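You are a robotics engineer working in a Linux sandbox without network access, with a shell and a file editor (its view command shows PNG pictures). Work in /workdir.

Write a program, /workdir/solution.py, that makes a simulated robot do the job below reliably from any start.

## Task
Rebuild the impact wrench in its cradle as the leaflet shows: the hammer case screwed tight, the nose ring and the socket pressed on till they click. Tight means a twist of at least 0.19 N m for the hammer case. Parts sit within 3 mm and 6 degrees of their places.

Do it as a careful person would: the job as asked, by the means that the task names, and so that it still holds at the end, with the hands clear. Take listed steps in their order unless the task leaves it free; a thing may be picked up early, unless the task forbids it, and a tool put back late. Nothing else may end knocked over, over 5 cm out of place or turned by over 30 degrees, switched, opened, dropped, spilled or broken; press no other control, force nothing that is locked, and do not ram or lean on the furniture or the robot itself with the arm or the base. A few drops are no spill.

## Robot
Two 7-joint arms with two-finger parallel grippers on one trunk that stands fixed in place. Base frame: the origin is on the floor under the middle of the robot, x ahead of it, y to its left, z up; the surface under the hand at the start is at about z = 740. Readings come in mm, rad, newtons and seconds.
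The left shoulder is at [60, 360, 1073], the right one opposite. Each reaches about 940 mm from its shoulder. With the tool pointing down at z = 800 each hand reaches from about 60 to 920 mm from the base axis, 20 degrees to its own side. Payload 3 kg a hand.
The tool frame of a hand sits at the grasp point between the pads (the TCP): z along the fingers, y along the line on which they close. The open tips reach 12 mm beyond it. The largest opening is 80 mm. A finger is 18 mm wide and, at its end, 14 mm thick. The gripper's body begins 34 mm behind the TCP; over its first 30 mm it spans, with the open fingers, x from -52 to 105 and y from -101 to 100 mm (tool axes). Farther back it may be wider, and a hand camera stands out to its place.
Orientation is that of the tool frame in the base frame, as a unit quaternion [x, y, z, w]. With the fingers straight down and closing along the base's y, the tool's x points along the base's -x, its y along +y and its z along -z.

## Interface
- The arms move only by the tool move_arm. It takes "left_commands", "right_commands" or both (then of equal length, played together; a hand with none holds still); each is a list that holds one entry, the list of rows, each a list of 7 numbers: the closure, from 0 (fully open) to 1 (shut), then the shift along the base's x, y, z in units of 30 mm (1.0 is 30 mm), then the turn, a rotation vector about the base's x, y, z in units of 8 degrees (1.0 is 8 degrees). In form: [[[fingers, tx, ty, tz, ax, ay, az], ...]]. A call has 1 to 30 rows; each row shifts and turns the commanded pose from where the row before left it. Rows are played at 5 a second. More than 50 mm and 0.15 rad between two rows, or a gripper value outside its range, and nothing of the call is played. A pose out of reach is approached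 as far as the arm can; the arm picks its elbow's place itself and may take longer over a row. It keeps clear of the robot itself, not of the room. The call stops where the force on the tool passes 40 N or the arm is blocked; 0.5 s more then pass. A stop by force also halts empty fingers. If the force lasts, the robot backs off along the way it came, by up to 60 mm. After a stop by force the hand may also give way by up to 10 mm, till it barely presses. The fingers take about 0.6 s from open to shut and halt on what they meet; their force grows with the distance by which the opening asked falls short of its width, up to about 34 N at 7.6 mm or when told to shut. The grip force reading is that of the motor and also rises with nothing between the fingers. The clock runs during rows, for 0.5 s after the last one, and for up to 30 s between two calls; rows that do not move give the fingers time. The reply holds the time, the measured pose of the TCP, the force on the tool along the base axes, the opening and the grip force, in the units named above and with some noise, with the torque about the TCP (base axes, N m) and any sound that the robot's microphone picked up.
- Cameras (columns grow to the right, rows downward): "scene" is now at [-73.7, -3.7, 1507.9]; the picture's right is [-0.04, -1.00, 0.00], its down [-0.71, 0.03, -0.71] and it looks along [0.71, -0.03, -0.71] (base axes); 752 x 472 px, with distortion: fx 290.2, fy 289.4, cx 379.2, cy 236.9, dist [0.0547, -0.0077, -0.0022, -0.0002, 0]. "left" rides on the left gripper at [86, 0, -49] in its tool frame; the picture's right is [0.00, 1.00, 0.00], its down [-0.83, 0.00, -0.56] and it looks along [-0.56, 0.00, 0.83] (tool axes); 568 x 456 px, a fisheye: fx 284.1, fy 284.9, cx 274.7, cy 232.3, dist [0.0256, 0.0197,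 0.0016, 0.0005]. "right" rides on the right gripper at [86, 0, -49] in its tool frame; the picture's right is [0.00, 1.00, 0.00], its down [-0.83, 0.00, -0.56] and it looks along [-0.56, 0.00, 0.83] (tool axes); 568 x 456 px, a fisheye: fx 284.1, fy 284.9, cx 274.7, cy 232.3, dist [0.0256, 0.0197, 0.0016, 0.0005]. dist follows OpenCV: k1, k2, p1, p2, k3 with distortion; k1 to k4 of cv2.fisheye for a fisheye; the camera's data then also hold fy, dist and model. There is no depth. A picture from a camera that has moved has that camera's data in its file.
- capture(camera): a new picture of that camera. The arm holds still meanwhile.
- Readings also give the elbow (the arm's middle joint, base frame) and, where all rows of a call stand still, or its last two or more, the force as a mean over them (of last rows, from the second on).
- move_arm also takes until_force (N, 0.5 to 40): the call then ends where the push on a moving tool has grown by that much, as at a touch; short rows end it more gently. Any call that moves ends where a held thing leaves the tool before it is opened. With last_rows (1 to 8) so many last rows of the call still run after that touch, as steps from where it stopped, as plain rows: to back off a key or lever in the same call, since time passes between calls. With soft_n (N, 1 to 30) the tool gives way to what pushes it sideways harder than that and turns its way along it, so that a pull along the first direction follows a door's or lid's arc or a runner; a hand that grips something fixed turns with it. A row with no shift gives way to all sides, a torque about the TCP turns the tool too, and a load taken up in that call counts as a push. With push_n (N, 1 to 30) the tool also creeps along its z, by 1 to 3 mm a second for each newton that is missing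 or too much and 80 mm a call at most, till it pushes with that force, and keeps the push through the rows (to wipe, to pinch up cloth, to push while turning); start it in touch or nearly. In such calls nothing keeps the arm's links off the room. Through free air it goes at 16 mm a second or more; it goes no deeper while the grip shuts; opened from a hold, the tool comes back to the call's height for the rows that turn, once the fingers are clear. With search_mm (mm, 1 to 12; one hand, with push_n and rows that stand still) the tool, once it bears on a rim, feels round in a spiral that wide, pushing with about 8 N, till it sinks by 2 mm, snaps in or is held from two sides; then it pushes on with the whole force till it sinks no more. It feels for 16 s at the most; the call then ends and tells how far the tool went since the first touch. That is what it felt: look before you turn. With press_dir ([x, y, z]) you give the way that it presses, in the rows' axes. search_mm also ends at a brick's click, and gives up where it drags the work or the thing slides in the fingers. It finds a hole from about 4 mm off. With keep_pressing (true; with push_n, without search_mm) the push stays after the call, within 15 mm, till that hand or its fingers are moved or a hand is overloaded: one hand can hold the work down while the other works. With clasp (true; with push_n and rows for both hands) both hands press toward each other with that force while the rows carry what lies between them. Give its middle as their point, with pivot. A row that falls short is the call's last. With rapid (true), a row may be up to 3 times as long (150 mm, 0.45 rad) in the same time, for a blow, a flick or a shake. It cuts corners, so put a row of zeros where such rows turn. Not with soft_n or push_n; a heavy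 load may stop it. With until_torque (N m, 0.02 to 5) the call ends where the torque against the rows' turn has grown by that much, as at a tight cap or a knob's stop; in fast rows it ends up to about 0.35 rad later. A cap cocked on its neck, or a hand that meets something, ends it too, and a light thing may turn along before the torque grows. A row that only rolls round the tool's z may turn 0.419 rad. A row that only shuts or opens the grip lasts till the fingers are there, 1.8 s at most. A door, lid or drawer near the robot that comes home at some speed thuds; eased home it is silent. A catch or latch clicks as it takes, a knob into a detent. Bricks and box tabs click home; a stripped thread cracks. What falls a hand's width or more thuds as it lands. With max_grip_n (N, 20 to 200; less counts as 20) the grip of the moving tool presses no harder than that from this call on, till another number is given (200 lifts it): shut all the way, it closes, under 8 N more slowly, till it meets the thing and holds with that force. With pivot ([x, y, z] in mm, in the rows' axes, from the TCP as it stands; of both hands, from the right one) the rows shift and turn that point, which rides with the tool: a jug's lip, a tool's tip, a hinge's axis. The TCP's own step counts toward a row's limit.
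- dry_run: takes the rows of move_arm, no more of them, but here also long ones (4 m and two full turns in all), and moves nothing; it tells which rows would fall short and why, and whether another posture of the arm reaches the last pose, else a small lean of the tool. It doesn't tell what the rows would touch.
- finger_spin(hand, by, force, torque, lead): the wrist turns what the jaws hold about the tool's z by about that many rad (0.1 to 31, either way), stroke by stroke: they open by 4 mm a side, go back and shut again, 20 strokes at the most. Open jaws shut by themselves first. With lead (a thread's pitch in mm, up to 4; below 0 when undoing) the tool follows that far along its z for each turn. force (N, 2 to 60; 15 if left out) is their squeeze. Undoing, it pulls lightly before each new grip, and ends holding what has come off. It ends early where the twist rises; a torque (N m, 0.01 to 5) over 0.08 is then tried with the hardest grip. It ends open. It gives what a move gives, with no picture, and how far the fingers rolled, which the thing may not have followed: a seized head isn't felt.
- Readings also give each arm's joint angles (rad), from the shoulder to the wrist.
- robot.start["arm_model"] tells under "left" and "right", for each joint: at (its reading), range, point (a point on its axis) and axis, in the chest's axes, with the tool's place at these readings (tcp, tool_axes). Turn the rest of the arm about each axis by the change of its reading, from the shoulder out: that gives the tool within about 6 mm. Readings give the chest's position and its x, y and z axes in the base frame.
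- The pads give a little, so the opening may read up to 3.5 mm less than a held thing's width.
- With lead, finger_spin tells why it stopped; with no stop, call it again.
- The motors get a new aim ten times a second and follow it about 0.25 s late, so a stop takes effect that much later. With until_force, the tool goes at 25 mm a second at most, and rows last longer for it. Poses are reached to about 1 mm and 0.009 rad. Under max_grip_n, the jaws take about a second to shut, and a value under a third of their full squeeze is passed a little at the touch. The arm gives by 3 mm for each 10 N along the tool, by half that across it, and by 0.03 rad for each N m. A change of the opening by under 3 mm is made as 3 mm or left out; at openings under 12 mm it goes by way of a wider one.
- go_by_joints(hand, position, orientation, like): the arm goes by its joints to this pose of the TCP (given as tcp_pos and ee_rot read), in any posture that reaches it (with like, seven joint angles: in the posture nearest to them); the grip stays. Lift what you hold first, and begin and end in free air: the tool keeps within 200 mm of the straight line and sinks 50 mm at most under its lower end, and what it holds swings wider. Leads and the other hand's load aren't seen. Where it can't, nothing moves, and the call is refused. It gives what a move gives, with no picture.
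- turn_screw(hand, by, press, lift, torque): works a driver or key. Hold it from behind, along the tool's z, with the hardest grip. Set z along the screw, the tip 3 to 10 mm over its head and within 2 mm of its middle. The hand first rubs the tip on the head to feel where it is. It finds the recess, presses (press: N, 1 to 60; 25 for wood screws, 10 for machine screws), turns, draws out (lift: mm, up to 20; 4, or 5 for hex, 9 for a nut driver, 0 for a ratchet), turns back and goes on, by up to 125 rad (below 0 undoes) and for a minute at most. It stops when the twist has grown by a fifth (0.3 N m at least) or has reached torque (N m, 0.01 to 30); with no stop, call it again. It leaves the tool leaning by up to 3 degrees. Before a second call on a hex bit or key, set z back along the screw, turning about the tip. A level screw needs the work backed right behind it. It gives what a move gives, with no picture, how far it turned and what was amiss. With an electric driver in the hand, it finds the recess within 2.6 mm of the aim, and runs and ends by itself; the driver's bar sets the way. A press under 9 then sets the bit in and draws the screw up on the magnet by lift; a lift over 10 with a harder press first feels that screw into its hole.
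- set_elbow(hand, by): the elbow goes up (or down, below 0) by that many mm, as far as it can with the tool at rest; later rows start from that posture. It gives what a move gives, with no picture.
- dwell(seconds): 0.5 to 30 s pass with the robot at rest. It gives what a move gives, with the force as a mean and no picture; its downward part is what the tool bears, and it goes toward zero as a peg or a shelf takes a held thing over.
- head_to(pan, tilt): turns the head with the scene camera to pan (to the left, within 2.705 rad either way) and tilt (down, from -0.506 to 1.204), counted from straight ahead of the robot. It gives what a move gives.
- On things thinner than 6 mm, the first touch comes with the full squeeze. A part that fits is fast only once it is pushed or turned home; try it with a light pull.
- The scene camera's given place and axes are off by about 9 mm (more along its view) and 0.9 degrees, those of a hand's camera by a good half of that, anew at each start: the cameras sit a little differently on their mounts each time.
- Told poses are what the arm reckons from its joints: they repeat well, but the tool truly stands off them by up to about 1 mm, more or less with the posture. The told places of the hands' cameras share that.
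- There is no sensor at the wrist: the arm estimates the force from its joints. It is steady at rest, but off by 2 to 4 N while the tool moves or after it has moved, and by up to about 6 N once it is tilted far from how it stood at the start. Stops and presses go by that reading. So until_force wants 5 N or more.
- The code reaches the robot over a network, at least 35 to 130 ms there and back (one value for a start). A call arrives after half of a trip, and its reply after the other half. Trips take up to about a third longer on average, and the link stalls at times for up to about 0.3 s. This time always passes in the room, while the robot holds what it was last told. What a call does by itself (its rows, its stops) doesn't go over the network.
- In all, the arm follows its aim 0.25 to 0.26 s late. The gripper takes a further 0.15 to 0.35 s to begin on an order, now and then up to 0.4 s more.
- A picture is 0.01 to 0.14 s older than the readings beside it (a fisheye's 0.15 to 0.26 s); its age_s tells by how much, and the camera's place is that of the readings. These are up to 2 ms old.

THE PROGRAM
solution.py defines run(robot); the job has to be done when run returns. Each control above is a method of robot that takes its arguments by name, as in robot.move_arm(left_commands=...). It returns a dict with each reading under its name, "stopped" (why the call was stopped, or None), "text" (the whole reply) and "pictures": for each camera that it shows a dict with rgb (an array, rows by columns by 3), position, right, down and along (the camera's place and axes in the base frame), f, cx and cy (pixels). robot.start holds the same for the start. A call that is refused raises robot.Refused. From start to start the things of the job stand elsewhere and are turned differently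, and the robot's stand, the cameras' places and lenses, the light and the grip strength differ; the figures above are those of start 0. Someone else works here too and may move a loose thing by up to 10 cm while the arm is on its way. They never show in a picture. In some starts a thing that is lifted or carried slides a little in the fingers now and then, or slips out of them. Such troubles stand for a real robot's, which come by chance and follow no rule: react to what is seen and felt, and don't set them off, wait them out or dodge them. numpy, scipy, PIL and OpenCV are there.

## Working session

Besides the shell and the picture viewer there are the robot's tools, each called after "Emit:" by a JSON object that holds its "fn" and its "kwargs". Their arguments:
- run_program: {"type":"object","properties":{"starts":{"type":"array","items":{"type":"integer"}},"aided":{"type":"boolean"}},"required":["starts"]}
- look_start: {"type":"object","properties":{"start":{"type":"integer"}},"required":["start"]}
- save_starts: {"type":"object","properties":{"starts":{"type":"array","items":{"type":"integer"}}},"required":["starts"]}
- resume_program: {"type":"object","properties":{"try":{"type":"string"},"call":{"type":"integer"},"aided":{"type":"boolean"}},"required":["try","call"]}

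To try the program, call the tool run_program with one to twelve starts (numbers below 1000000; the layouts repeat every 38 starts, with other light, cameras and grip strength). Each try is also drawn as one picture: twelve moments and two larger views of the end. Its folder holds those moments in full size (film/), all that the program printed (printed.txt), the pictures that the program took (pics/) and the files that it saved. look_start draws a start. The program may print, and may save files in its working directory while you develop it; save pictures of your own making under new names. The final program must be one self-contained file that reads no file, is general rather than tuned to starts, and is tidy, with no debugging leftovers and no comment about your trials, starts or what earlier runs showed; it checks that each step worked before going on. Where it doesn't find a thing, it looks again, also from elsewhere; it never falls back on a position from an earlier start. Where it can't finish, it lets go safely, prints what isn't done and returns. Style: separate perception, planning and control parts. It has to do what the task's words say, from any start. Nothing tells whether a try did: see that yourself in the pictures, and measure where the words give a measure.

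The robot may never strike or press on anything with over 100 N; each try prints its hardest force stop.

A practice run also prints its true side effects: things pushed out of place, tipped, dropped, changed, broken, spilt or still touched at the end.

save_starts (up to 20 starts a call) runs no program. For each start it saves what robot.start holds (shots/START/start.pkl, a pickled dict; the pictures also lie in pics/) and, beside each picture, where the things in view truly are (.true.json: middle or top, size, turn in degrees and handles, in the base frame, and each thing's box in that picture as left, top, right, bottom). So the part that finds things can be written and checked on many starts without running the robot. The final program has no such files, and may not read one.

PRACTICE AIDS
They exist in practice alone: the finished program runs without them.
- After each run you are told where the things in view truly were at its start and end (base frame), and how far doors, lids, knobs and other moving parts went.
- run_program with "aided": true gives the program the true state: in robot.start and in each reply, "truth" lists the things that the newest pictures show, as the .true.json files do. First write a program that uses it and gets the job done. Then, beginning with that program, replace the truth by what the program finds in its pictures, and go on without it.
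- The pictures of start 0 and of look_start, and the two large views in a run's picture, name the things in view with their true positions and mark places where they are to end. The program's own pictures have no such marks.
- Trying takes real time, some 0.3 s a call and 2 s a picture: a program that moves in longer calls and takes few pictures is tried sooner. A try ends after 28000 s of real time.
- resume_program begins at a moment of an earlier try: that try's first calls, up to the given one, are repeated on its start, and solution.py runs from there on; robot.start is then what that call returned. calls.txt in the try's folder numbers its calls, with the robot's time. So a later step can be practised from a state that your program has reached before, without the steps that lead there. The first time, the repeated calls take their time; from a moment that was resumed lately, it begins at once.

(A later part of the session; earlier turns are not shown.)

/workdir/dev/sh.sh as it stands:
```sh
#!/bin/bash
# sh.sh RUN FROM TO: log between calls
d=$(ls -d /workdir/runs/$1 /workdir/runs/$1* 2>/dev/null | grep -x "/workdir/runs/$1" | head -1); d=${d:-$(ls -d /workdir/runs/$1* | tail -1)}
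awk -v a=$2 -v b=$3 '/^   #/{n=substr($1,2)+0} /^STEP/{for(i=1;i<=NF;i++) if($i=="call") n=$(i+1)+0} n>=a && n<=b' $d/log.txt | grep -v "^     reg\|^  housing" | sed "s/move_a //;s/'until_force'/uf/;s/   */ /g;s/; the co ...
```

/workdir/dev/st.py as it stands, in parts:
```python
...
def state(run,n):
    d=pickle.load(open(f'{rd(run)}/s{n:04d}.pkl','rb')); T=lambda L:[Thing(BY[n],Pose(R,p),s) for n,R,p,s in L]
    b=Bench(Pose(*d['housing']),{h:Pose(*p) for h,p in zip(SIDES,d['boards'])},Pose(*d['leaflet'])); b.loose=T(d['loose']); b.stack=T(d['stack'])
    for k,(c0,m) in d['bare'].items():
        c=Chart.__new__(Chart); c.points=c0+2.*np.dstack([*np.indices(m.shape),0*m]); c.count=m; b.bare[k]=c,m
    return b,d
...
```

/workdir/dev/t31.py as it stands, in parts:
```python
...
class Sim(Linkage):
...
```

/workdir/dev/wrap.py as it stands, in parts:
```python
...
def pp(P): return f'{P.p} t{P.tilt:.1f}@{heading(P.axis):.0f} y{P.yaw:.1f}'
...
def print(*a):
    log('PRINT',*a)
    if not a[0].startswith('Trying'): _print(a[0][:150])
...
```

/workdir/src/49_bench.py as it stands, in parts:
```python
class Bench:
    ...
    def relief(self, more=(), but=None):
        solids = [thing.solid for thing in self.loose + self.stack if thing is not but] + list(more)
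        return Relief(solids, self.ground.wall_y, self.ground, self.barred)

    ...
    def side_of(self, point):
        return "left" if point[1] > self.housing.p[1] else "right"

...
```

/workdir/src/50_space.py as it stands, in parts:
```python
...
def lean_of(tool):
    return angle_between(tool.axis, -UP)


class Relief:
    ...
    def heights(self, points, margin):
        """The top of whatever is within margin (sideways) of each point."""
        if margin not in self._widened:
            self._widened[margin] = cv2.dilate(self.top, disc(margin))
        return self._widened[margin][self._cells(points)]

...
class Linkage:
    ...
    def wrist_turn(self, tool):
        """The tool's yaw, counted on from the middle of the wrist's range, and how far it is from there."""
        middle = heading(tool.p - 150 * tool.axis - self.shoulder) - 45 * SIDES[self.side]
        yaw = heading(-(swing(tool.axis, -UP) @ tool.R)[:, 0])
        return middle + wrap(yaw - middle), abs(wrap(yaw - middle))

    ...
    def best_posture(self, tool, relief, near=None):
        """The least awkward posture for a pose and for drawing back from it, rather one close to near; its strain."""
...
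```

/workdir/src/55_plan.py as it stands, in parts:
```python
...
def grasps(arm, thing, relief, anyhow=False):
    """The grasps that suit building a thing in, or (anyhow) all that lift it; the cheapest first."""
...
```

View /workdir/pics/a.png

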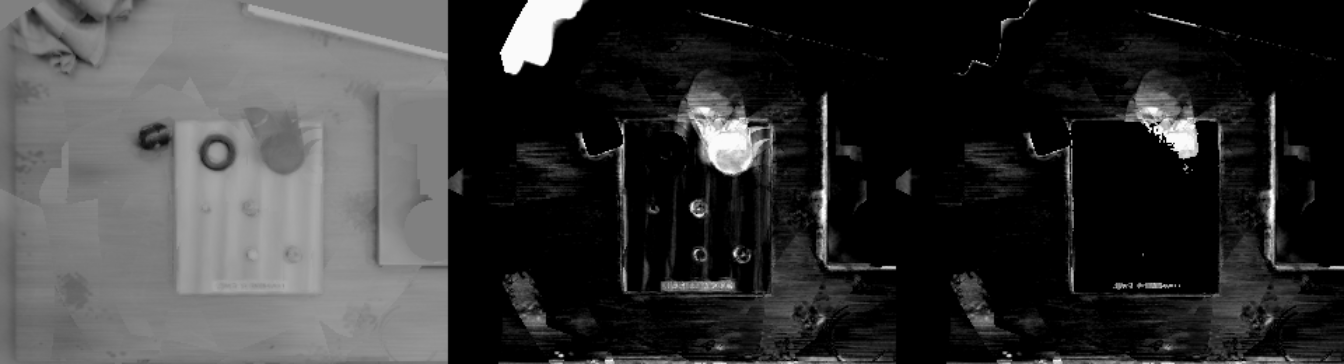

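```bash
cd /workdir/dev && cat t34.py; dev=1; ../dev/sh.sh 033_start26 50 70 | grep -v "^ #" | head -30; cat ../src/50_space.py
```

```text
from t31 import *
run,n=sys.argv[1],int(sys.argv[2])
b,d=state(run,n); part=b.next_part; th=next(t for t in b.loose if t.part is part); arm=Sim(b.side_of(th.middle))
print(th.middle,pp(th.pose),'leaflet',pp(b.fixtures[2][1]))
rel=b.relief(but=th); G=grasps(arm,th,rel); print(len(G))
for g in G[:400:25]: print(f'{g.cost:.1f} lean {lean_of(g.tool):.0f}',g.tool.p,f'yaw {arm.wrist_turn(g.tool)[0]:.0f}',arm.best_posture(g.tool,rel), (s:=best_setting(arm,g.load,b.homes(part),rel,part.fall)) and s.cost)
print(rel.heights(np.array([[x,376,0] for x in range(860,960,6)],float),1).round())
STEP 1 rotor call 50 t=263s cpu=45
 rec rotor [850. 291.13 754.06] t90.9@2 y2.5 s0.42
 plan None
 shove None
 rec ring ge [838.63 360.75 745.62] t12.6@13 y71.1 s0.64
 plan cost 3.4 grasp [841.59 361.43 759.29] lean 8 yaw -2 home [648.06 478.01 740. ] t0.0@151 y29.6 fall 1.0
 plan cost 1.4 grasp [648.06 478.01 754. ] lean 0 yaw -33 home [664.06 0.01 816.51] t0.0@0 y30.2 fall 0.0
 reach_f ring ge [838.75 360.64 745.62] t12.6@13 y71.1 s0.61
STEP 1 rotor call 66 t=296s cpu=50
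 rec rotor [849.36 291.37 754.66] t91.4@2 y2.2 s0.40
 plan None
 shove None
 MISHAP the rotor cannot be taken as it lies
PRINT Trying again: the rotor cannot be taken as it lies.
STEP 1 rotor call 70 t=303s cpu=52
# ======================================================================
# Planning: free room and the arms' postures
# ======================================================================

HOVER = 50.0


def tool_axes(yaw=0.0, lean=0.0):
    """The tool pointing down, then leaning its tip away from the camera's side, then turned."""
    return turn(UP, yaw) @ turn((0, 1, 0), -lean) @ np.diag([-1.0, 1.0, -1.0])


def camera_at(point, yaw=0.0, lean=0.0):
    """The tool's pose that puts its camera at a point."""
    R = tool_axes(yaw, lean)
    return Pose(R, point - R @ NOMINAL_MOUNT.p)


def lean_of(tool):
    return angle_between(tool.axis, -UP)


class Relief:
    """What is in an arm's way: the heights of all things on a grid of 1 mm, the wall, and poses that have failed."""

    CORNER, SIZE = np.array([200, -900]), np.array([1000, 1800])

    def __init__(self, solids, wall_y, base=None, barred=()):
        self.wall_y, self.barred = wall_y, barred
        self.top = np.full(self.SIZE, TABLE, np.float32) if base is None else base.top.copy()
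        for shape, pose in solids:
            points = pose(shape.fine_skin)
            np.maximum.at(self.top, self._cells(points), points[:, 2].astype(np.float32))
        self._widened = {}

    def _cells(self, points):
        return tuple(np.clip(np.rint(points[:, :2] - self.CORNER).astype(int), 0, self.SIZE - 1).T)

    def heights(self, points, margin):
        """The top of whatever is within margin (sideways) of each point."""
        if margin not in self._widened:
            self._widened[margin] = cv2.dilate(self.top, disc(margin))
        return self._widened[margin][self._cells(points)]

    def gap(self, points, margin):
        """How far the points may sink before one is within margin of something."""
        return float(np.min(points[:, 2] - self.heights(points, margin)))

    def hand_gap(self, tool, opening, margin=2):
        """How far the hand may sink; the body keeps more distance than the fingers."""
        return min(self.gap(tool(fingers(opening).skin), margin), self.gap(tool(PALM.coarse_skin), margin + 5) - 3)

    def bars(self, tool):
        """Whether a pose is like one that has failed, at or a little before that one."""
        return any(np.trace(tool.R.T @ other.R) > 2.88 and np.linalg.norm((tool.p - other.p)[:2])
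                   < 15 + 50 * np.linalg.norm(tool.axis[:2]) for other in self.barred)

    def raised(self, tool, clearance=14):
        """The pose, lifted until the open hand is well clear."""
        return tool.shifted(max(0.0, clearance - self.hand_gap(tool, 80, 14)) * UP)


class Linkage:
    """An arm's joints, after the robot's own model of them. A posture is a row of seven angles."""

    # The underside of a ball that is as thick as the links.
    BELLY = 55 * np.array([-UP] + [share * level(a) - drop * UP for share, drop in ((0.8, 0.6), (1, 0))
                                   for a in range(0, 360, 45)])

    def __init__(self, side, model, chest):
        self.side, self.outward = side, np.array([0.0, SIDES[side], 0.0])
        self.rest, self.limits, self.axes = (np.array(model[key]) for key in ("at", "range", "axis"))
        self.points = np.add(model["point"], chest)
        self.rest_tool = Pose(np.array(model["tool_axes"]).T, np.add(model["tcp"], chest))
        self.shoulder = self.points[0]

    def wrist_turn(self, tool):
        """The tool's yaw, counted on from the middle of the wrist's range, and how far it is from there."""
        middle = heading(tool.p - 150 * tool.axis - self.shoulder) - 45 * SIDES[self.side]
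        yaw = heading(-(swing(tool.axis, -UP) @ tool.R)[:, 0])
        return middle + wrap(yaw - middle), abs(wrap(yaw - middle))

    def may_reach(self, tool):
        """A quick guess whether the arm is long enough and the wrist turns far enough."""
        wrist = tool.p - 207 * tool.axis - self.shoulder
        along = wrist @ tool.axis
        stretch = np.hypot(along, np.linalg.norm(wrist - along * tool.axis) - 88)
        return 260 < stretch < 710 and self.wrist_turn(tool)[1] < 160

    def frames(self, postures):
        """For each posture: the tool's axes and place, and a point and the direction of each joint's axis."""
        R, shift, points, axes = np.tile(np.eye(3), (len(postures), 1, 1)), 0, [], []
        for point, axis, angles in zip(self.points, self.axes, (postures - self.rest).T):
            points.append(R @ point + shift)
            axes.append(R @ axis)
            R = R @ Rotation.from_rotvec(np.outer(angles, axis)).as_matrix()
            shift = points[-1] - R @ point
        return R @ self.rest_tool.R, R @ self.rest_tool.p + shift, np.array(points), np.array(axes)

    def solve(self, postures, tool, rounds=4, roll=1.0):
        """The postures, brought to a pose by the least turning, as the arm does it; and which of them got there."""
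        ease = np.r_[np.ones(6), roll]
        for _ in range(rounds):
            R, p, points, axes = self.frames(postures)
            miss = np.c_[(tool.p - p) / 300, Rotation.from_matrix(tool.R @ R.transpose(0, 2, 1)).as_rotvec()]
            rates = np.dstack([np.cross(axes, p - points) / 300, axes]).transpose(1, 0, 2) * ease[:, None]
            step = (rates @ np.linalg.solve(rates.transpose(0, 2, 1) @ rates + 1e-3 * np.eye(6), miss[..., None]))[..., 0]
            postures = postures + ease * step / np.maximum(1, np.linalg.norm(step, axis=1) / 0.5)[:, None]
        return postures, np.linalg.norm(miss, axis=1) < 0.01

    def follow(self, posture, path):
        """The postures that the arm takes by itself along a path of poses."""
        postures = [posture[None]]
        for pose in path:
            postures.append(self.solve(postures[-1], pose)[0])
        return np.vstack(postures[1:])

    def strain(self, postures, relief):
        """How awkward each posture is; infinite at a joint's end, or with a link too near a thing or the wall."""
        R, p, points, axes = self.frames(postures)
        elbow, wrist = points[3], points[4]
        forearm = ((0, 0), (0, 75), (95, 0), (95, 75), (190, 35), (290, 0))
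        middles = np.array([p - 207 * R[..., 2], elbow + 55 * axes[3], elbow - 55 * axes[3]]
                           + [wrist + SIDES[self.side] * (back * axes[4] - bulge * axes[5]) for back, bulge in forearm])
        links = (middles[:, :, None] + self.BELLY).transpose(1, 0, 2, 3).reshape(len(p), -1, 3)
        gap = (links[..., 2] - relief.heights(links.reshape(-1, 3), 16).reshape(len(p), -1)).min(1)
        to_wall = np.minimum(links[..., 1].min(1), p[:, 1] + (R[:, 1] @ PALM.coarse_skin.T).min(1)) - relief.wall_y
        room = np.minimum(postures - self.limits[:, 0], self.limits[:, 1] - postures)
        usable = (gap > 12) & (to_wall > 10) & (room.min(1) > 0.12) & (postures[:, 3] > 0.72)
        cost = (4 * np.maximum(0.45 - room, 0).sum(1) + 2.5 * axes[3][:, 2] ** 2 + (postures[:, 4] / 3) ** 2
                + np.maximum(50 - to_wall, 0) / 15)
        return np.where(usable & (elbow[:, 2] > self.shoulder[2]), cost, np.inf)

    def best_posture(self, tool, relief, near=None):
        """The least awkward posture for a pose and for drawing back from it, rather one close to near; its strain."""
        azimuth = np.radians(heading(tool.p - 150 * tool.axis - self.shoulder)) * self.axes[0, 2]
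        wrists = ((0, 0.9), (0, -0.2), (1.2, 0.8), (-1.2, 0.8), (2.2, 0.5), (-2.2, 0.5))
        seeds = np.array([(azimuth - 0.55 * swivel, 0.7, swivel, 1.7, *wrist, -0.8)
                          for swivel, wrist in product((0, 0.6, -0.6, 1.2, -1.2), wrists)])
        postures, met = self.solve(seeds, tool, 12, roll=10)
        middle = self.limits.mean(1)
        postures = middle + np.radians(wrap(np.degrees(postures - middle)))
        drawn_back = self.solve(postures, tool.shifted(-HOVER * tool.axis), 3)[0]
        strain = np.where(met, self.strain(np.r_[postures, drawn_back], relief).reshape(2, -1).max(0), np.inf)
        best = np.argmin(strain + (0 if near is None else 0.1 * np.linalg.norm(postures - near, axis=1)))
        return postures[best], strain[best]


@dataclass
class Route:
    """Poses to go through in straight lines; after the first, a swing by the joints through (pose, posture) stops."""
    path: list
    stops: list = ()


def straight_route(arm, goal, relief):
    """A route in straight lines on which the hand and its load pass over everything."""
    start, riders = arm.aim, arm.riders
    first, last = (arm.wrist_turn(tool)[0] for tool in (start, goal))
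    count = 1 + int(max(np.linalg.norm((goal.p - start.p)[:2]) / 24, abs(last - first) / 7.5,
                        angle_between(start.axis, goal.axis) / 6))
    poses = []
    for share in np.linspace(0, 1, count + 1):
        lean = swing(-UP, unit(start.axis + share * (goal.axis - start.axis)))
        poses.append(Pose(lean @ tool_axes(first + share * (last - first)), start.p + share * (goal.p - start.p)))
    heights = np.array([pose.p[2] + max(0.0, arm.clearance - relief.gap(pose(riders), 16)) for pose in poses])
    heights = np.minimum(np.maximum.accumulate(heights), np.maximum.accumulate(heights[::-1])[::-1])
    return Route([Pose(pose.R, (*pose.p[:2], z)) for pose, z in zip(poses, heights)] + [goal])


def joint_route(arm, goal, posture, relief):
    """The lowest route that rises, swings into the posture by the joints and sinks; or None."""
    riders = arm.riders
    for rises in sorted(product((0, 25, 55, 90, 130, 180), repeat=2), key=sum):
        tops = [end.shifted(rise * UP) for end, rise in zip((arm.aim, goal), rises)]
        first, last = (arm.follow(angles, [top] * 2)[-1] for angles, top in zip((arm.posture, posture), tops))
        between = np.linspace(first, last, 1 + 18 * (1 + int(np.abs(last - first).max() / 1.2)))
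        R, p, _, _ = arm.frames(between)
        points = (riders @ R.transpose(0, 2, 1) + p[:, None]).reshape(-1, 3)
        if relief.gap(points, 16) > arm.clearance + 6 and stays_usable(arm.strain(between, relief)):
            stops = [(Pose(R[k], p[k]), between[k]) for k in range(18, len(between) - 1, 18)]
            return Route([tops[0], goal], stops + [(tops[1], last)])
    return None


def stays_usable(strains):
    """Whether a row of postures, which may begin with unusable ones, soon is usable and stays so."""
    usable = np.isfinite(strains)
    return usable[min(usable.argmax(), len(usable) // 3):].all()


def plan_route(arm, goal, final, relief):
    """A route to goal that leaves the arm in a good posture for going on to final; None if there is none."""
    posture, least = arm.best_posture(final, relief, arm.posture)
    straight = straight_route(arm, goal, relief)
    strains = arm.strain(arm.follow(arm.posture, straight.path + [final]), relief)
    straight = straight if stays_usable(strains) else None
    if straight and strains[-1] < least + 0.6 or np.isinf(least):
        return straight
    return joint_route(arm, goal, posture, relief) or straight
```

```bash
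cd /workdir/dev && cat t31.py | head -40; cat > t51.py <<'E'
from t31 import *
run,n=sys.argv[1],int(sys.argv[2])
b,d=state(run,n); part=b.next_part; th=next(t for t in b.loose if t.part is part); arm=Sim(b.side_of(th.middle))
print(th.middle,pp(th.pose),'leaflet',pp(b.fixtures[2][1]))
rel=b.relief(but=th); G=grasps(arm,th,rel,True); print(len(G))
for g in G[:40]: print(f'{g.cost:.1f} lean {lean_of(g.tool):.0f}',g.tool.p,g.tool.axis,f'yaw {arm.wrist_turn(g.tool)[0]:.0f}',arm.best_posture(g.tool,rel)[1])
m=th.middle
print(np.array([rel.heights(np.array([[x,y,0] for x in m[0]+np.arange(-60,130,15)],float),1) for y in m[1]+np.arange(-120,121,30)]).round().astype(int)-740)
E
python3 t51.py 033_start26 70; grep -n "^ROTOR" -A6 ../src/20_models.py; grep -n "^PALM" -A6 ../src/20_models.py; grep -n "^LEAFLET" -A3 ../src/20_models.py
```

```text
from st import *
S0=pickle.load(open('/workdir/shots/0/start.pkl','rb'))
class Sim(Linkage):
    def __init__(s,side):
        super().__init__(side,S0['arm_model'][side],S0['chest position']); s.q=np.array(S0[side+'_joint angles']); s.aim=s.rest_tool; s.sw=0; s.n=0; s.t=0
    posture=property(lambda s:s.q)
    def run(s,r,tag):
        if not r.stops: s.q=s.follow(s.q,r.path)[-1]
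        else:
            if os.environ.get('V'): print('   swing',tag,s.q,'>',r.stops[-1][1],[round(p.p[2]) for p in r.path])
            s.q=s.follow(r.stops[-1][1],r.path[1:]*2)[-1]; s.sw+=1
        s.aim=r.path[-1]
    def go(s,final,rel,short=0.,load=None,tag=''):
        t=time.time(); s.clearance=18 if load else 12
        s.riders=np.vstack([PALM.coarse_skin,fingers(80 if not load else round(load.part.waist[0])).skin]+([load.pose(load.part.shape.coarse_skin)] if load else []))
        r=plan_route(s,final.shifted(short),final,rel); s.n+=1; s.t+=time.time()-t
        if r is None:
            hub=open_air(s,b.housing); h=plan_route(s,hub,hub,rel); print('   detour',tag,'' if h else 'FORCED'); s.run(h or straight_route(s,hub,rel),'hub'); r=plan_route(s,final.shifted(short),final,rel)
        if r is None: print('   NO ROUTE',tag,s.q,pp(s.aim),pp(final),s.best_posture(final,rel)); s.q=s.best_posture(final,rel)[0]; s.aim=final.shifted(short); return
        s.run(r,tag)
    def carry(s,p,rel,relth,up,tag):
        tool=p.setting.tool
        s.go(p.grasp.tool,relth,-50*p.grasp.tool.axis,tag='grasp '+tag); s.q=s.follow(s.q,[p.grasp.tool]*2)[-1]; s.aim=p.grasp.tool
        s.go(tool,rel,up*UP,p.grasp.load,tag='set '+tag)
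        s.aim=tool.shifted(-50*tool.axis); s.q=s.follow(s.q,[tool,s.aim,s.aim])[-1]
if __name__=='__main__':
  for run in sys.argv[1:]:
    f=sorted(glob.glob(rd(run if '_' in run else f'sim{run}_')+'/s0*.pkl'))[0]
    b,d=state(run if '_' in run else f'sim{run}_',int(f[-8:-4])); print(run); t00=time.time(); A={s:Sim(s) for s in SIDES}
    while len(b.stack)<17:
        part=STEPS[len(b.stack)]; th=next((t for t in b.loose if t.part is part),None)
        if th is None: b.stack.append(Thing(part,b.homes(part)[0])); continue
        side=b.side_of(th.middle); arm=A[side]; other=A['left' if side=='right' else 'right']
        W=station(other,b.housing,b.relief()); hand=[(fingers(80),W),(PALM,W)]; other.go(W,b.relief(),tag='park')
        t0=time.time(); V=viewpoints(arm,th,b.relief(hand),b.screens(th)); tv=time.time()-t0
        if not V: print('   no viewpoints',part.name,th.middle)
        for v in V: arm.go(v,b.relief(hand),tag='view '+part.name)
        for hop in range(4):
            t0=time.time(); rel=b.relief(hand,th); p=best_plan(arm,grasps(arm,th,rel),b.homes(part),rel,part.fall)
            if p:
[881.34 292.27 753.9 ] [849.36 291.37 754.66] t91.4@2 y2.2 leaflet [917.43 103.95 740.  ] t60.0@-178 y2.0
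0
[[  0  12   0   0   0   0   0  21  46  71  97 125 151]
 [  9  12   0   0   0   0   0  23  48  72 100 127 151]
 [  9   0   0   0   0   0   0  23  49  76 102 127 153]
 [  9   0   0   0   0   0   0  25  53  79 102 128 156]
 [  9   0   0   0   0   0   0  26  54  81 104 132 158]
 [  0   0   0   0   0   0   2  30  56  81 109 133 158]
 [  0   0   0   0   0   0   0   0   0   0   0   0   0]
 [  0   0   0   0   0   0   0   0   0   0   0   0   0]
 [  0   0   0   0   0   0   0   0   0   0   0   0   0]]
101:ROTOR = Part("rotor", Shape(
102-    tubes=[(0, 3.5, 0, 8.5), (0, 12.4, 8.5, 35), (0, 4.9, 35, 64)],
103-    rims=[(12.2, 8.7), (12.45, 31), (12.4, 35), (5.2, 35), (4.75, 63.8), (3.4, 0)],
104-    walls=[(12.3, 8.5, 12.4, 35), (4.95, 35, 4.8, 64), (3.5, 0, 3.5, 8)], clarity=0.85),
105-    tone=(-0.8, 0.25, 0.06), waist=(9.8, 35, 64), holds=(61, 58), seat=-47.5, fall=9, rests=(90,))
106-PLATE = Part("bearing plate", Shape(
107-    tubes=[(5.4, 24.2, 0, 11.4), (5.4, 23.7, 11, 12)], rims=[(24.2, 0), (23.7, 11.9), (9.45, 12), (5.4, 11.9)],
13:PALM = Shape(boxes=[((0, 0, -53), (20, 102, 17)), ((0, 0, -92), (31, 102, 22)), ((-40, 0, -65), (12, 17, 19)),
14-                    ((92, 0, -68), (19, 19, 19)), ((52, 0, -88), (22, 8, 12))],
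15-             tubes=[(0, 46, -270, -110)], box_edges=False)
16-
17-
18-@lru_cache(maxsize=256)
19-def fingers(opening):
55:LEAFLET_WIDTH, LEAFLET_SLOPE = 420, 60.0
56:LEAFLET = Shape(boxes=[((150, 0, 0), (150, LEAFLET_WIDTH / 2 + 15, 0.1))], box_edges=False)
57-
58-PINS = [12.1 * level(a)[:2] for a in (0, 120, 240)]
59-
```

```bash
cd /workdir && sed -n 1,45p src/45_scene.py; grep -n "waist" src/*.py | grep -v "^src/20_models"; grep -n "squeeze=" src/20_models.py; sed -n 42,54p src/20_models.py; grep -n "def skin\|def fine_skin\|def coarse_skin\|def _skin\|def distance" -A9 src/10_geometry.py | head -70
```

```text
# ======================================================================
# Perception: the bench as a whole
# ======================================================================

@dataclass(eq=False)
class Thing:
    """A part and where it is."""
    part: Part
    pose: Pose
    score: float = 1.0

    @property
    def middle(self):
        return self.pose(self.part.shape.middle)

    @property
    def solid(self):
        return self.part.shape, self.pose

    @property
    def upturned(self):
        return Thing(self.part, self.pose @ Pose(turn((1, 0, 0), 180), self.part.shape.height * UP), self.score)

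    def overlaps(self, other):
        inside = self.part.shape.distance(self.pose.local(other.pose(other.part.shape.skin))) < 1.0
        apart = np.linalg.norm(self.middle - other.middle)
        return inside.mean() > 0.15 or apart < 0.6 * max(self.part.shape.radius, other.part.shape.radius)


def red_middle(views):
    """Roughly the middle of the red wrench, or None."""
    middles = []
    for view in views:
        r, g, b = np.moveaxis(view.smooth + 4, -1, 0)
        rays = view.rays(np.argwhere((r > 2.1 * g) & (g < 1.13 * b) & (r > 45))[:, ::-1]) @ view.camera.R.T
        rays = rays[rays[:, 2] < -0.2]
        points = view.eye + rays * (TABLE + RIM_HEIGHT - view.eye[2]) / rays[:, 2:]
        points = points[np.linalg.norm(points[:, :2], axis=1) < 1100]
        if len(points) > 400:
            middles.append(np.median(points, 0))
    return np.mean(middles, 0) if middles else None


def find_housing(views, red):
    """The fit of the housing's bore; the cradle's long sides tell how it is turned."""
src/55_plan.py:37:    """The length of the part's waist that lies between the pads, with the tool in the part's frame."""
src/55_plan.py:38:    _, low, high = part.waist
src/55_plan.py:44:    """Whether the hand would touch the part anywhere but at its waist."""
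src/55_plan.py:45:    width = part.waist[0]
src/55_plan.py:55:    part, (width, low, high) = thing.part, thing.part.waist
src/55_plan.py:76:    holds = part.holds + tuple(np.arange(part.waist[1] + 7, part.waist[2] - 9, 12)) * anyhow
src/55_plan.py:95:    found, width = [], load.part.waist[0]
src/55_plan.py:233:    hidden = fingers(load.part.waist[0]).hides(load.pose(load.part.shape.skin), eye, 0.5)
src/60_control.py:147:        self.set_opening(load.part.waist[0] - load.part.squeeze)
src/60_control.py:153:        if self.load and not -5 < self.opening - self.load.part.waist[0] < 2:
src/60_control.py:159:        self.open_to(self.load.part.waist[0] + 6)
src/75_job.py:269:        arm, opening, start = self.worker, CASE.waist[0] + 10, home.shifted(CASE_RISE * UP)
159:    squeeze=3.0)
# The housing and its cradle have their origin in the middle of the bore's rim, x along the handle.
HOUSING = Shape(tubes=[(25.4, 27.5, -9, 0), (23.7, 30.6, -56, -9), (31.2, 40.1, -66, -42)],
                boxes=[((43.5, 0, -2), (10.5, 17, 43))],
                rims=[(25.5, 0.2), (27.5, -0.5), (27.6, -8.5), (30.4, -9), (40.1, -42)],
                walls=[(27.6, -8, 27.6, -1), (30.8, -42, 30.8, -9)], box_edges=False)
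HANDLE = Shape(boxes=[((66, 0, -15), (12, 17, 50)), ((105, 0, -30), (28, 22, 36)), ((150, 0, -10), (24, 32, 56)),
                      ((150, 0, -45), (22, 55, 22))], box_edges=False)
BASE_PLATE = Shape(boxes=[((73, 0, -69.5), (127, 77.5, 4.3))],
                   lines=[((-40, y, -65.2), (190, y, -65.2)) for y in (-77.5, 77.5)], box_edges=False)
RIM_HEIGHT = 74.2
RED_FROM_BORE = 58.0

# The leaflet's stand has its origin on its foot line and x pointing up its face.
165:    def distance(self, points):
166-        """How far each point is outside the shape (below 0: inside)."""
167-        best = np.full(len(points), np.inf)
168-        if len(self.tubes):
169-            r_in, r_out, z0, z1, x, y = self.tubes.T[:, :, None]
170-            r = np.hypot(points[:, 0] - x, points[:, 1] - y)
171-            a = np.maximum(r - r_out, np.where(r_in > 0, r_in - r, -np.inf))
172-            b = np.maximum(points[:, 2] - z1, z0 - points[:, 2])
173-            outside = np.hypot(np.maximum(a, 0), np.maximum(b, 0))
174-            best = (outside + np.minimum(np.maximum(a, b), 0)).min(0)
--
198:    def skin(self):
199-        return self.surface(4.0)
200-
201-    @cached_property
202:    def coarse_skin(self):
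203-        return self.surface(12.0)
204-
205-    @cached_property
206:    def fine_skin(self):
207-        return self.surface(1.9)
208-
209-    @cached_property
210-    def height(self):
211-        return float(self.skin[:, 2].max())
212-
213-    @cached_property
214-    def middle(self):
215-        return (self.skin[:, 2].min() + self.height) / 2 * UP
```

```bash
cd /workdir && wc -l src/*.py && cat src/45_scene.py
```

```text
    14 src/00_head.py
   219 src/10_geometry.py
   166 src/20_models.py
   157 src/30_view.py
   145 src/35_calib.py
   164 src/40_search.py
   190 src/45_scene.py
   159 src/48_close.py
   125 src/49_bench.py
   200 src/50_space.py
   252 src/55_plan.py
   188 src/60_control.py
    85 src/70_survey.py
   416 src/75_job.py
  2480 total
# ======================================================================
# Perception: the bench as a whole
# ======================================================================

@dataclass(eq=False)
class Thing:
    """A part and where it is."""
    part: Part
    pose: Pose
    score: float = 1.0

    @property
    def middle(self):
        return self.pose(self.part.shape.middle)

    @property
    def solid(self):
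        return self.part.shape, self.pose

    @property
    def upturned(self):
        return Thing(self.part, self.pose @ Pose(turn((1, 0, 0), 180), self.part.shape.height * UP), self.score)

    def overlaps(self, other):
        inside = self.part.shape.distance(self.pose.local(other.pose(other.part.shape.skin))) < 1.0
        apart = np.linalg.norm(self.middle - other.middle)
        return inside.mean() > 0.15 or apart < 0.6 * max(self.part.shape.radius, other.part.shape.radius)


def red_middle(views):
    """Roughly the middle of the red wrench, or None."""
    middles = []
    for view in views:
        r, g, b = np.moveaxis(view.smooth + 4, -1, 0)
        rays = view.rays(np.argwhere((r > 2.1 * g) & (g < 1.13 * b) & (r > 45))[:, ::-1]) @ view.camera.R.T
        rays = rays[rays[:, 2] < -0.2]
        points = view.eye + rays * (TABLE + RIM_HEIGHT - view.eye[2]) / rays[:, 2:]
        points = points[np.linalg.norm(points[:, :2], axis=1) < 1100]
        if len(points) > 400:
            middles.append(np.median(points, 0))
    return np.mean(middles, 0) if middles else None


def find_housing(views, red):
    """The fit of the housing's bore; the cradle's long sides tell how it is turned."""
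    around = red - RED_FROM_BORE * level(0)
    near = best_views(views, around, 10)
    if len(near) < 2:
        return Fit(Pose(), 0.0)
    lows = TABLE + RIM_HEIGHT + HOUSING.skin[:, 2].min() + np.array([-1.0, 0.0, 1.0])
    rough = resting_poses(near, HOUSING, np.eye(3)[None], around, lows, 39, 1)[0]
    bore = fit_pose(near, HOUSING, rough.pose, (3, 3, 3), (0.01, 0.01, 0.01))
    plates = [fit_pose(near, BASE_PLATE, Pose(turn(UP, yaw), bore.pose.p), (0.1, 1, 0.3), (0.01, 0.01, 2),
                       reaches=(5, 3, 1.5), step=5) for yaw in range(-18, 19, 2)]
    return Fit(Pose(max(plates, key=lambda fit: fit.score).pose.R, bore.pose.p), bore.score)


class Chart:
    """The tones that several views show on a level plane, on a grid of 2 mm."""

    def __init__(self, views, box, height, screens=()):
        x, y = np.meshgrid(np.arange(box[0], box[1], 2.0), np.arange(box[2], box[3], 2.0), indexing="ij")
        self.points = np.dstack([x, y, np.full(x.shape, height)])
        layers = []
        for view in views:
            layer = tones(sample(view.smooth, view.project(self.points))) - view.table_tone
            seen = np.linalg.norm(self.points - view.eye, axis=-1) < 400
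            seen[seen] = view.shows(self.points[seen])
            seen[seen] = ~screened(view, self.points[seen], screens, 4)
            layer[~seen] = np.nan
            layers.append(layer)
        self.layers = np.array(layers)
        self.count = np.isfinite(self.layers[..., 0]).sum(0)
        self.tone = self.median(self.layers)

    def median(self, layers):
        """The median over the views that show a cell, 0 where none does."""
        index = (np.maximum(self.count - 1, 0) // 2).reshape(1, *self.count.shape, *[1] * (layers.ndim - 3))
        return np.nan_to_num(np.take_along_axis(np.sort(layers, 0), index, 0)[0])

    def at(self, image, points):
        """The values of a map on this grid at some points, 0 beyond its border."""
        return sample(np.pad(image.astype(np.float32), 1), (points[..., 1::-1] - self.points[0, 0, 1::-1]) / 2 + 1)

    def under(self, shape, pose, margin):
        """The cells that a solid covers."""
        cells = np.rint((pose(shape.fine_skin)[:, :2] - self.points[0, 0, :2]) / 2).astype(int)
        cells = cells[((cells >= 0) & (cells < self.count.shape)).all(1)]
        cover = np.zeros(self.count.shape, np.uint8)
        cover[cells[:, 0], cells[:, 1]] = 1
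        return cv2.dilate(cover, disc(margin / 2)) > 0

    def table_tone(self):
        """The commonest tone, which is the table's."""
        seen = self.tone[self.count > 1]
        return np.median(seen[seen[:, 0] < np.percentile(seen[:, 0], 75)], 0)


TONE_SPREAD = np.array([0.3, 0.13, 0.06])


def half_chart(views, housing, side):
    """A chart of one half of the bench, at about the height of its board."""
    x, y, _ = housing.p
    return Chart(views, (x - 180, x + 335, *sorted(y + SIDES[side] * np.array([20, 560]))), TABLE + 6)


def find_board(views, chart, shape):
    """The fit of a parts board, which is paler and warmer than the table."""
    pale = (chart.tone[..., 0] > 0.22) & (chart.tone[..., 1] > 0.08)
    cover = cv2.blur(pale.astype(np.float32), (105, 125), borderType=cv2.BORDER_CONSTANT)
    middle = chart.points[np.unravel_index(cover.argmax(), cover.shape)]
    starts = [Pose(turn(UP, yaw), (*middle[:2], TABLE)) for yaw in (-10, -5, 0, 5, 10)]
    return max((fit_pose(views, shape, start, (20, 20, 0.1), (0.01, 0.01, 5), reaches=(12, 9, 6, 3, 1.5), step=8)
                for start in starts), key=lambda fit: fit.score)


def find_leaflet(charts, housing):
    """The pose of the leaflet's stand, from the line where the table's tone gives way to paper."""
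    def foot(x, yaw):
        line = np.array([x, housing.p[1], TABLE]) + np.arange(-400, 400, 4)[:, None] * level(yaw + 90)
        beside = line + np.array([3, 6, 9, -3, -6, -9])[:, None, None] * level(yaw)
        steps = sum(chart.at(paper, beside) for chart, paper in zip(charts, papers))
        contrast = np.convolve(np.sum(steps[:3] - steps[3:], 0) - 1, np.ones(LEAFLET_WIDTH // 4), "same")
        return Fit(Pose(turn(UP, yaw) @ turn((0, 1, 0), -LEAFLET_SLOPE), line[50 + contrast[50:-50].argmax()]),
                   contrast[50:-50].max())

    papers = [(chart.tone[..., 0] > 0.25) & (chart.tone[..., 1] < 0.08) for chart in charts]
    feet = [foot(housing.p[0] + x, yaw) for x, yaw in product(range(200, 340, 3), range(-24, 25, 2))]
    return max(feet, key=lambda fit: fit.score).pose


def oddness(chart, grounds, solids):
    """For each cell, how unlike the bare table, board or cradle it looks; 0 under the known solids."""
    covered = np.any([chart.under(*solid, 7) for solid in solids], 0)
    off = np.linalg.norm(chart.layers / TONE_SPREAD, axis=-1)
    for ground in grounds:
        on = chart.under(*ground, 0)
        if np.sum(on & ~covered & (chart.count > 1)) > 200:
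            tone = np.median(chart.tone[on & ~covered & (chart.count > 1)], 0)
            own, on = np.linalg.norm((chart.layers - tone) / TONE_SPREAD, axis=-1), on.astype(np.uint8)
            off = np.where(cv2.erode(on, disc(2)), own, np.where(cv2.dilate(on, disc(2)), np.minimum(off, own), off))
    glitter = chart.median(np.abs(chart.layers[..., 0] - chart.tone[..., 0])) / 0.2
    return (np.clip(chart.median(off) + glitter - 1.0, 0, 2.5) * (chart.count > 1) * ~covered).astype(np.float32)


def find_parts(views, chart, odd, wanted, tumbled, housing):
    """Explains the odd places of the chart, the oddest first, by the wanted parts."""
    lows, guesses, left = TABLE + np.arange(0, 19, 1.5), [], odd.copy()
    likeness = {part: odd * (np.linalg.norm((chart.tone - part.tone) / (0.6, 0.35, 0.14), axis=-1) < 1.6)
                for part in wanted}
    for _ in range(45):
        found = choose_things(guesses, wanted)
        blurred = cv2.GaussianBlur(left, (0, 0), 2.5)
        if blurred.max() < 0.3 or sum(thing.score > 0.42 for thing in found) == len(wanted):
            break
        spot, here = chart.points[np.unravel_index(blurred.argmax(), blurred.shape)], []
        for part, like in likeness.items():
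            around = gather(chart.points, np.minimum(like, 1) * (left > 0), spot, part.shape.radius)
            near = [] if around is None else best_views(views, around, 0.5 * part.shape.radius)
            if len(near) > 1:
                fits = match_part(near, part, around, lows, tumbled, [(HOUSING, housing), (HANDLE, housing)])
                here += [Thing(part, fit.pose, fit.score) for fit in sorted(fits, key=lambda fit: fit.score)[-1:]
                         if np.linalg.norm((fit.pose(part.shape.middle) - housing.p)[:2]) > 35]
        guesses += here
        left[np.linalg.norm(chart.points - spot, axis=-1) < 14] = 0
        best = max(here, key=lambda thing: thing.score, default=None)
        if best and best.score > 0.38:
            left[chart.under(*best.solid, 8 + 0.2 * best.part.shape.height)] = 0
    return choose_things(guesses, wanted)


def gather(points, weights, spot, radius):
    """The middle of the weights near the spot, or None if they are too few for a thing of this size."""
    for size in (1.7, 1.25, 1.1):
        near = weights * (np.linalg.norm(points - spot, axis=-1) < size * radius)
        if 4 * near.sum() < 0.2 * radius ** 2:
            return None
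        spot = np.tensordot(near, points, 2) / near.sum()
    return spot


def choose_things(guesses, wanted):
    """The best guesses that do not overlap, no more of a kind than are wanted."""
    chosen = []
    for guess in sorted(guesses, key=lambda thing: -thing.score):
        room = wanted.count(guess.part) - sum(thing.part is guess.part for thing in chosen)
        if guess.score > 0.28 and room > 0 and not any(guess.overlaps(thing) for thing in chosen):
            chosen.append(guess)
    return chosen
```

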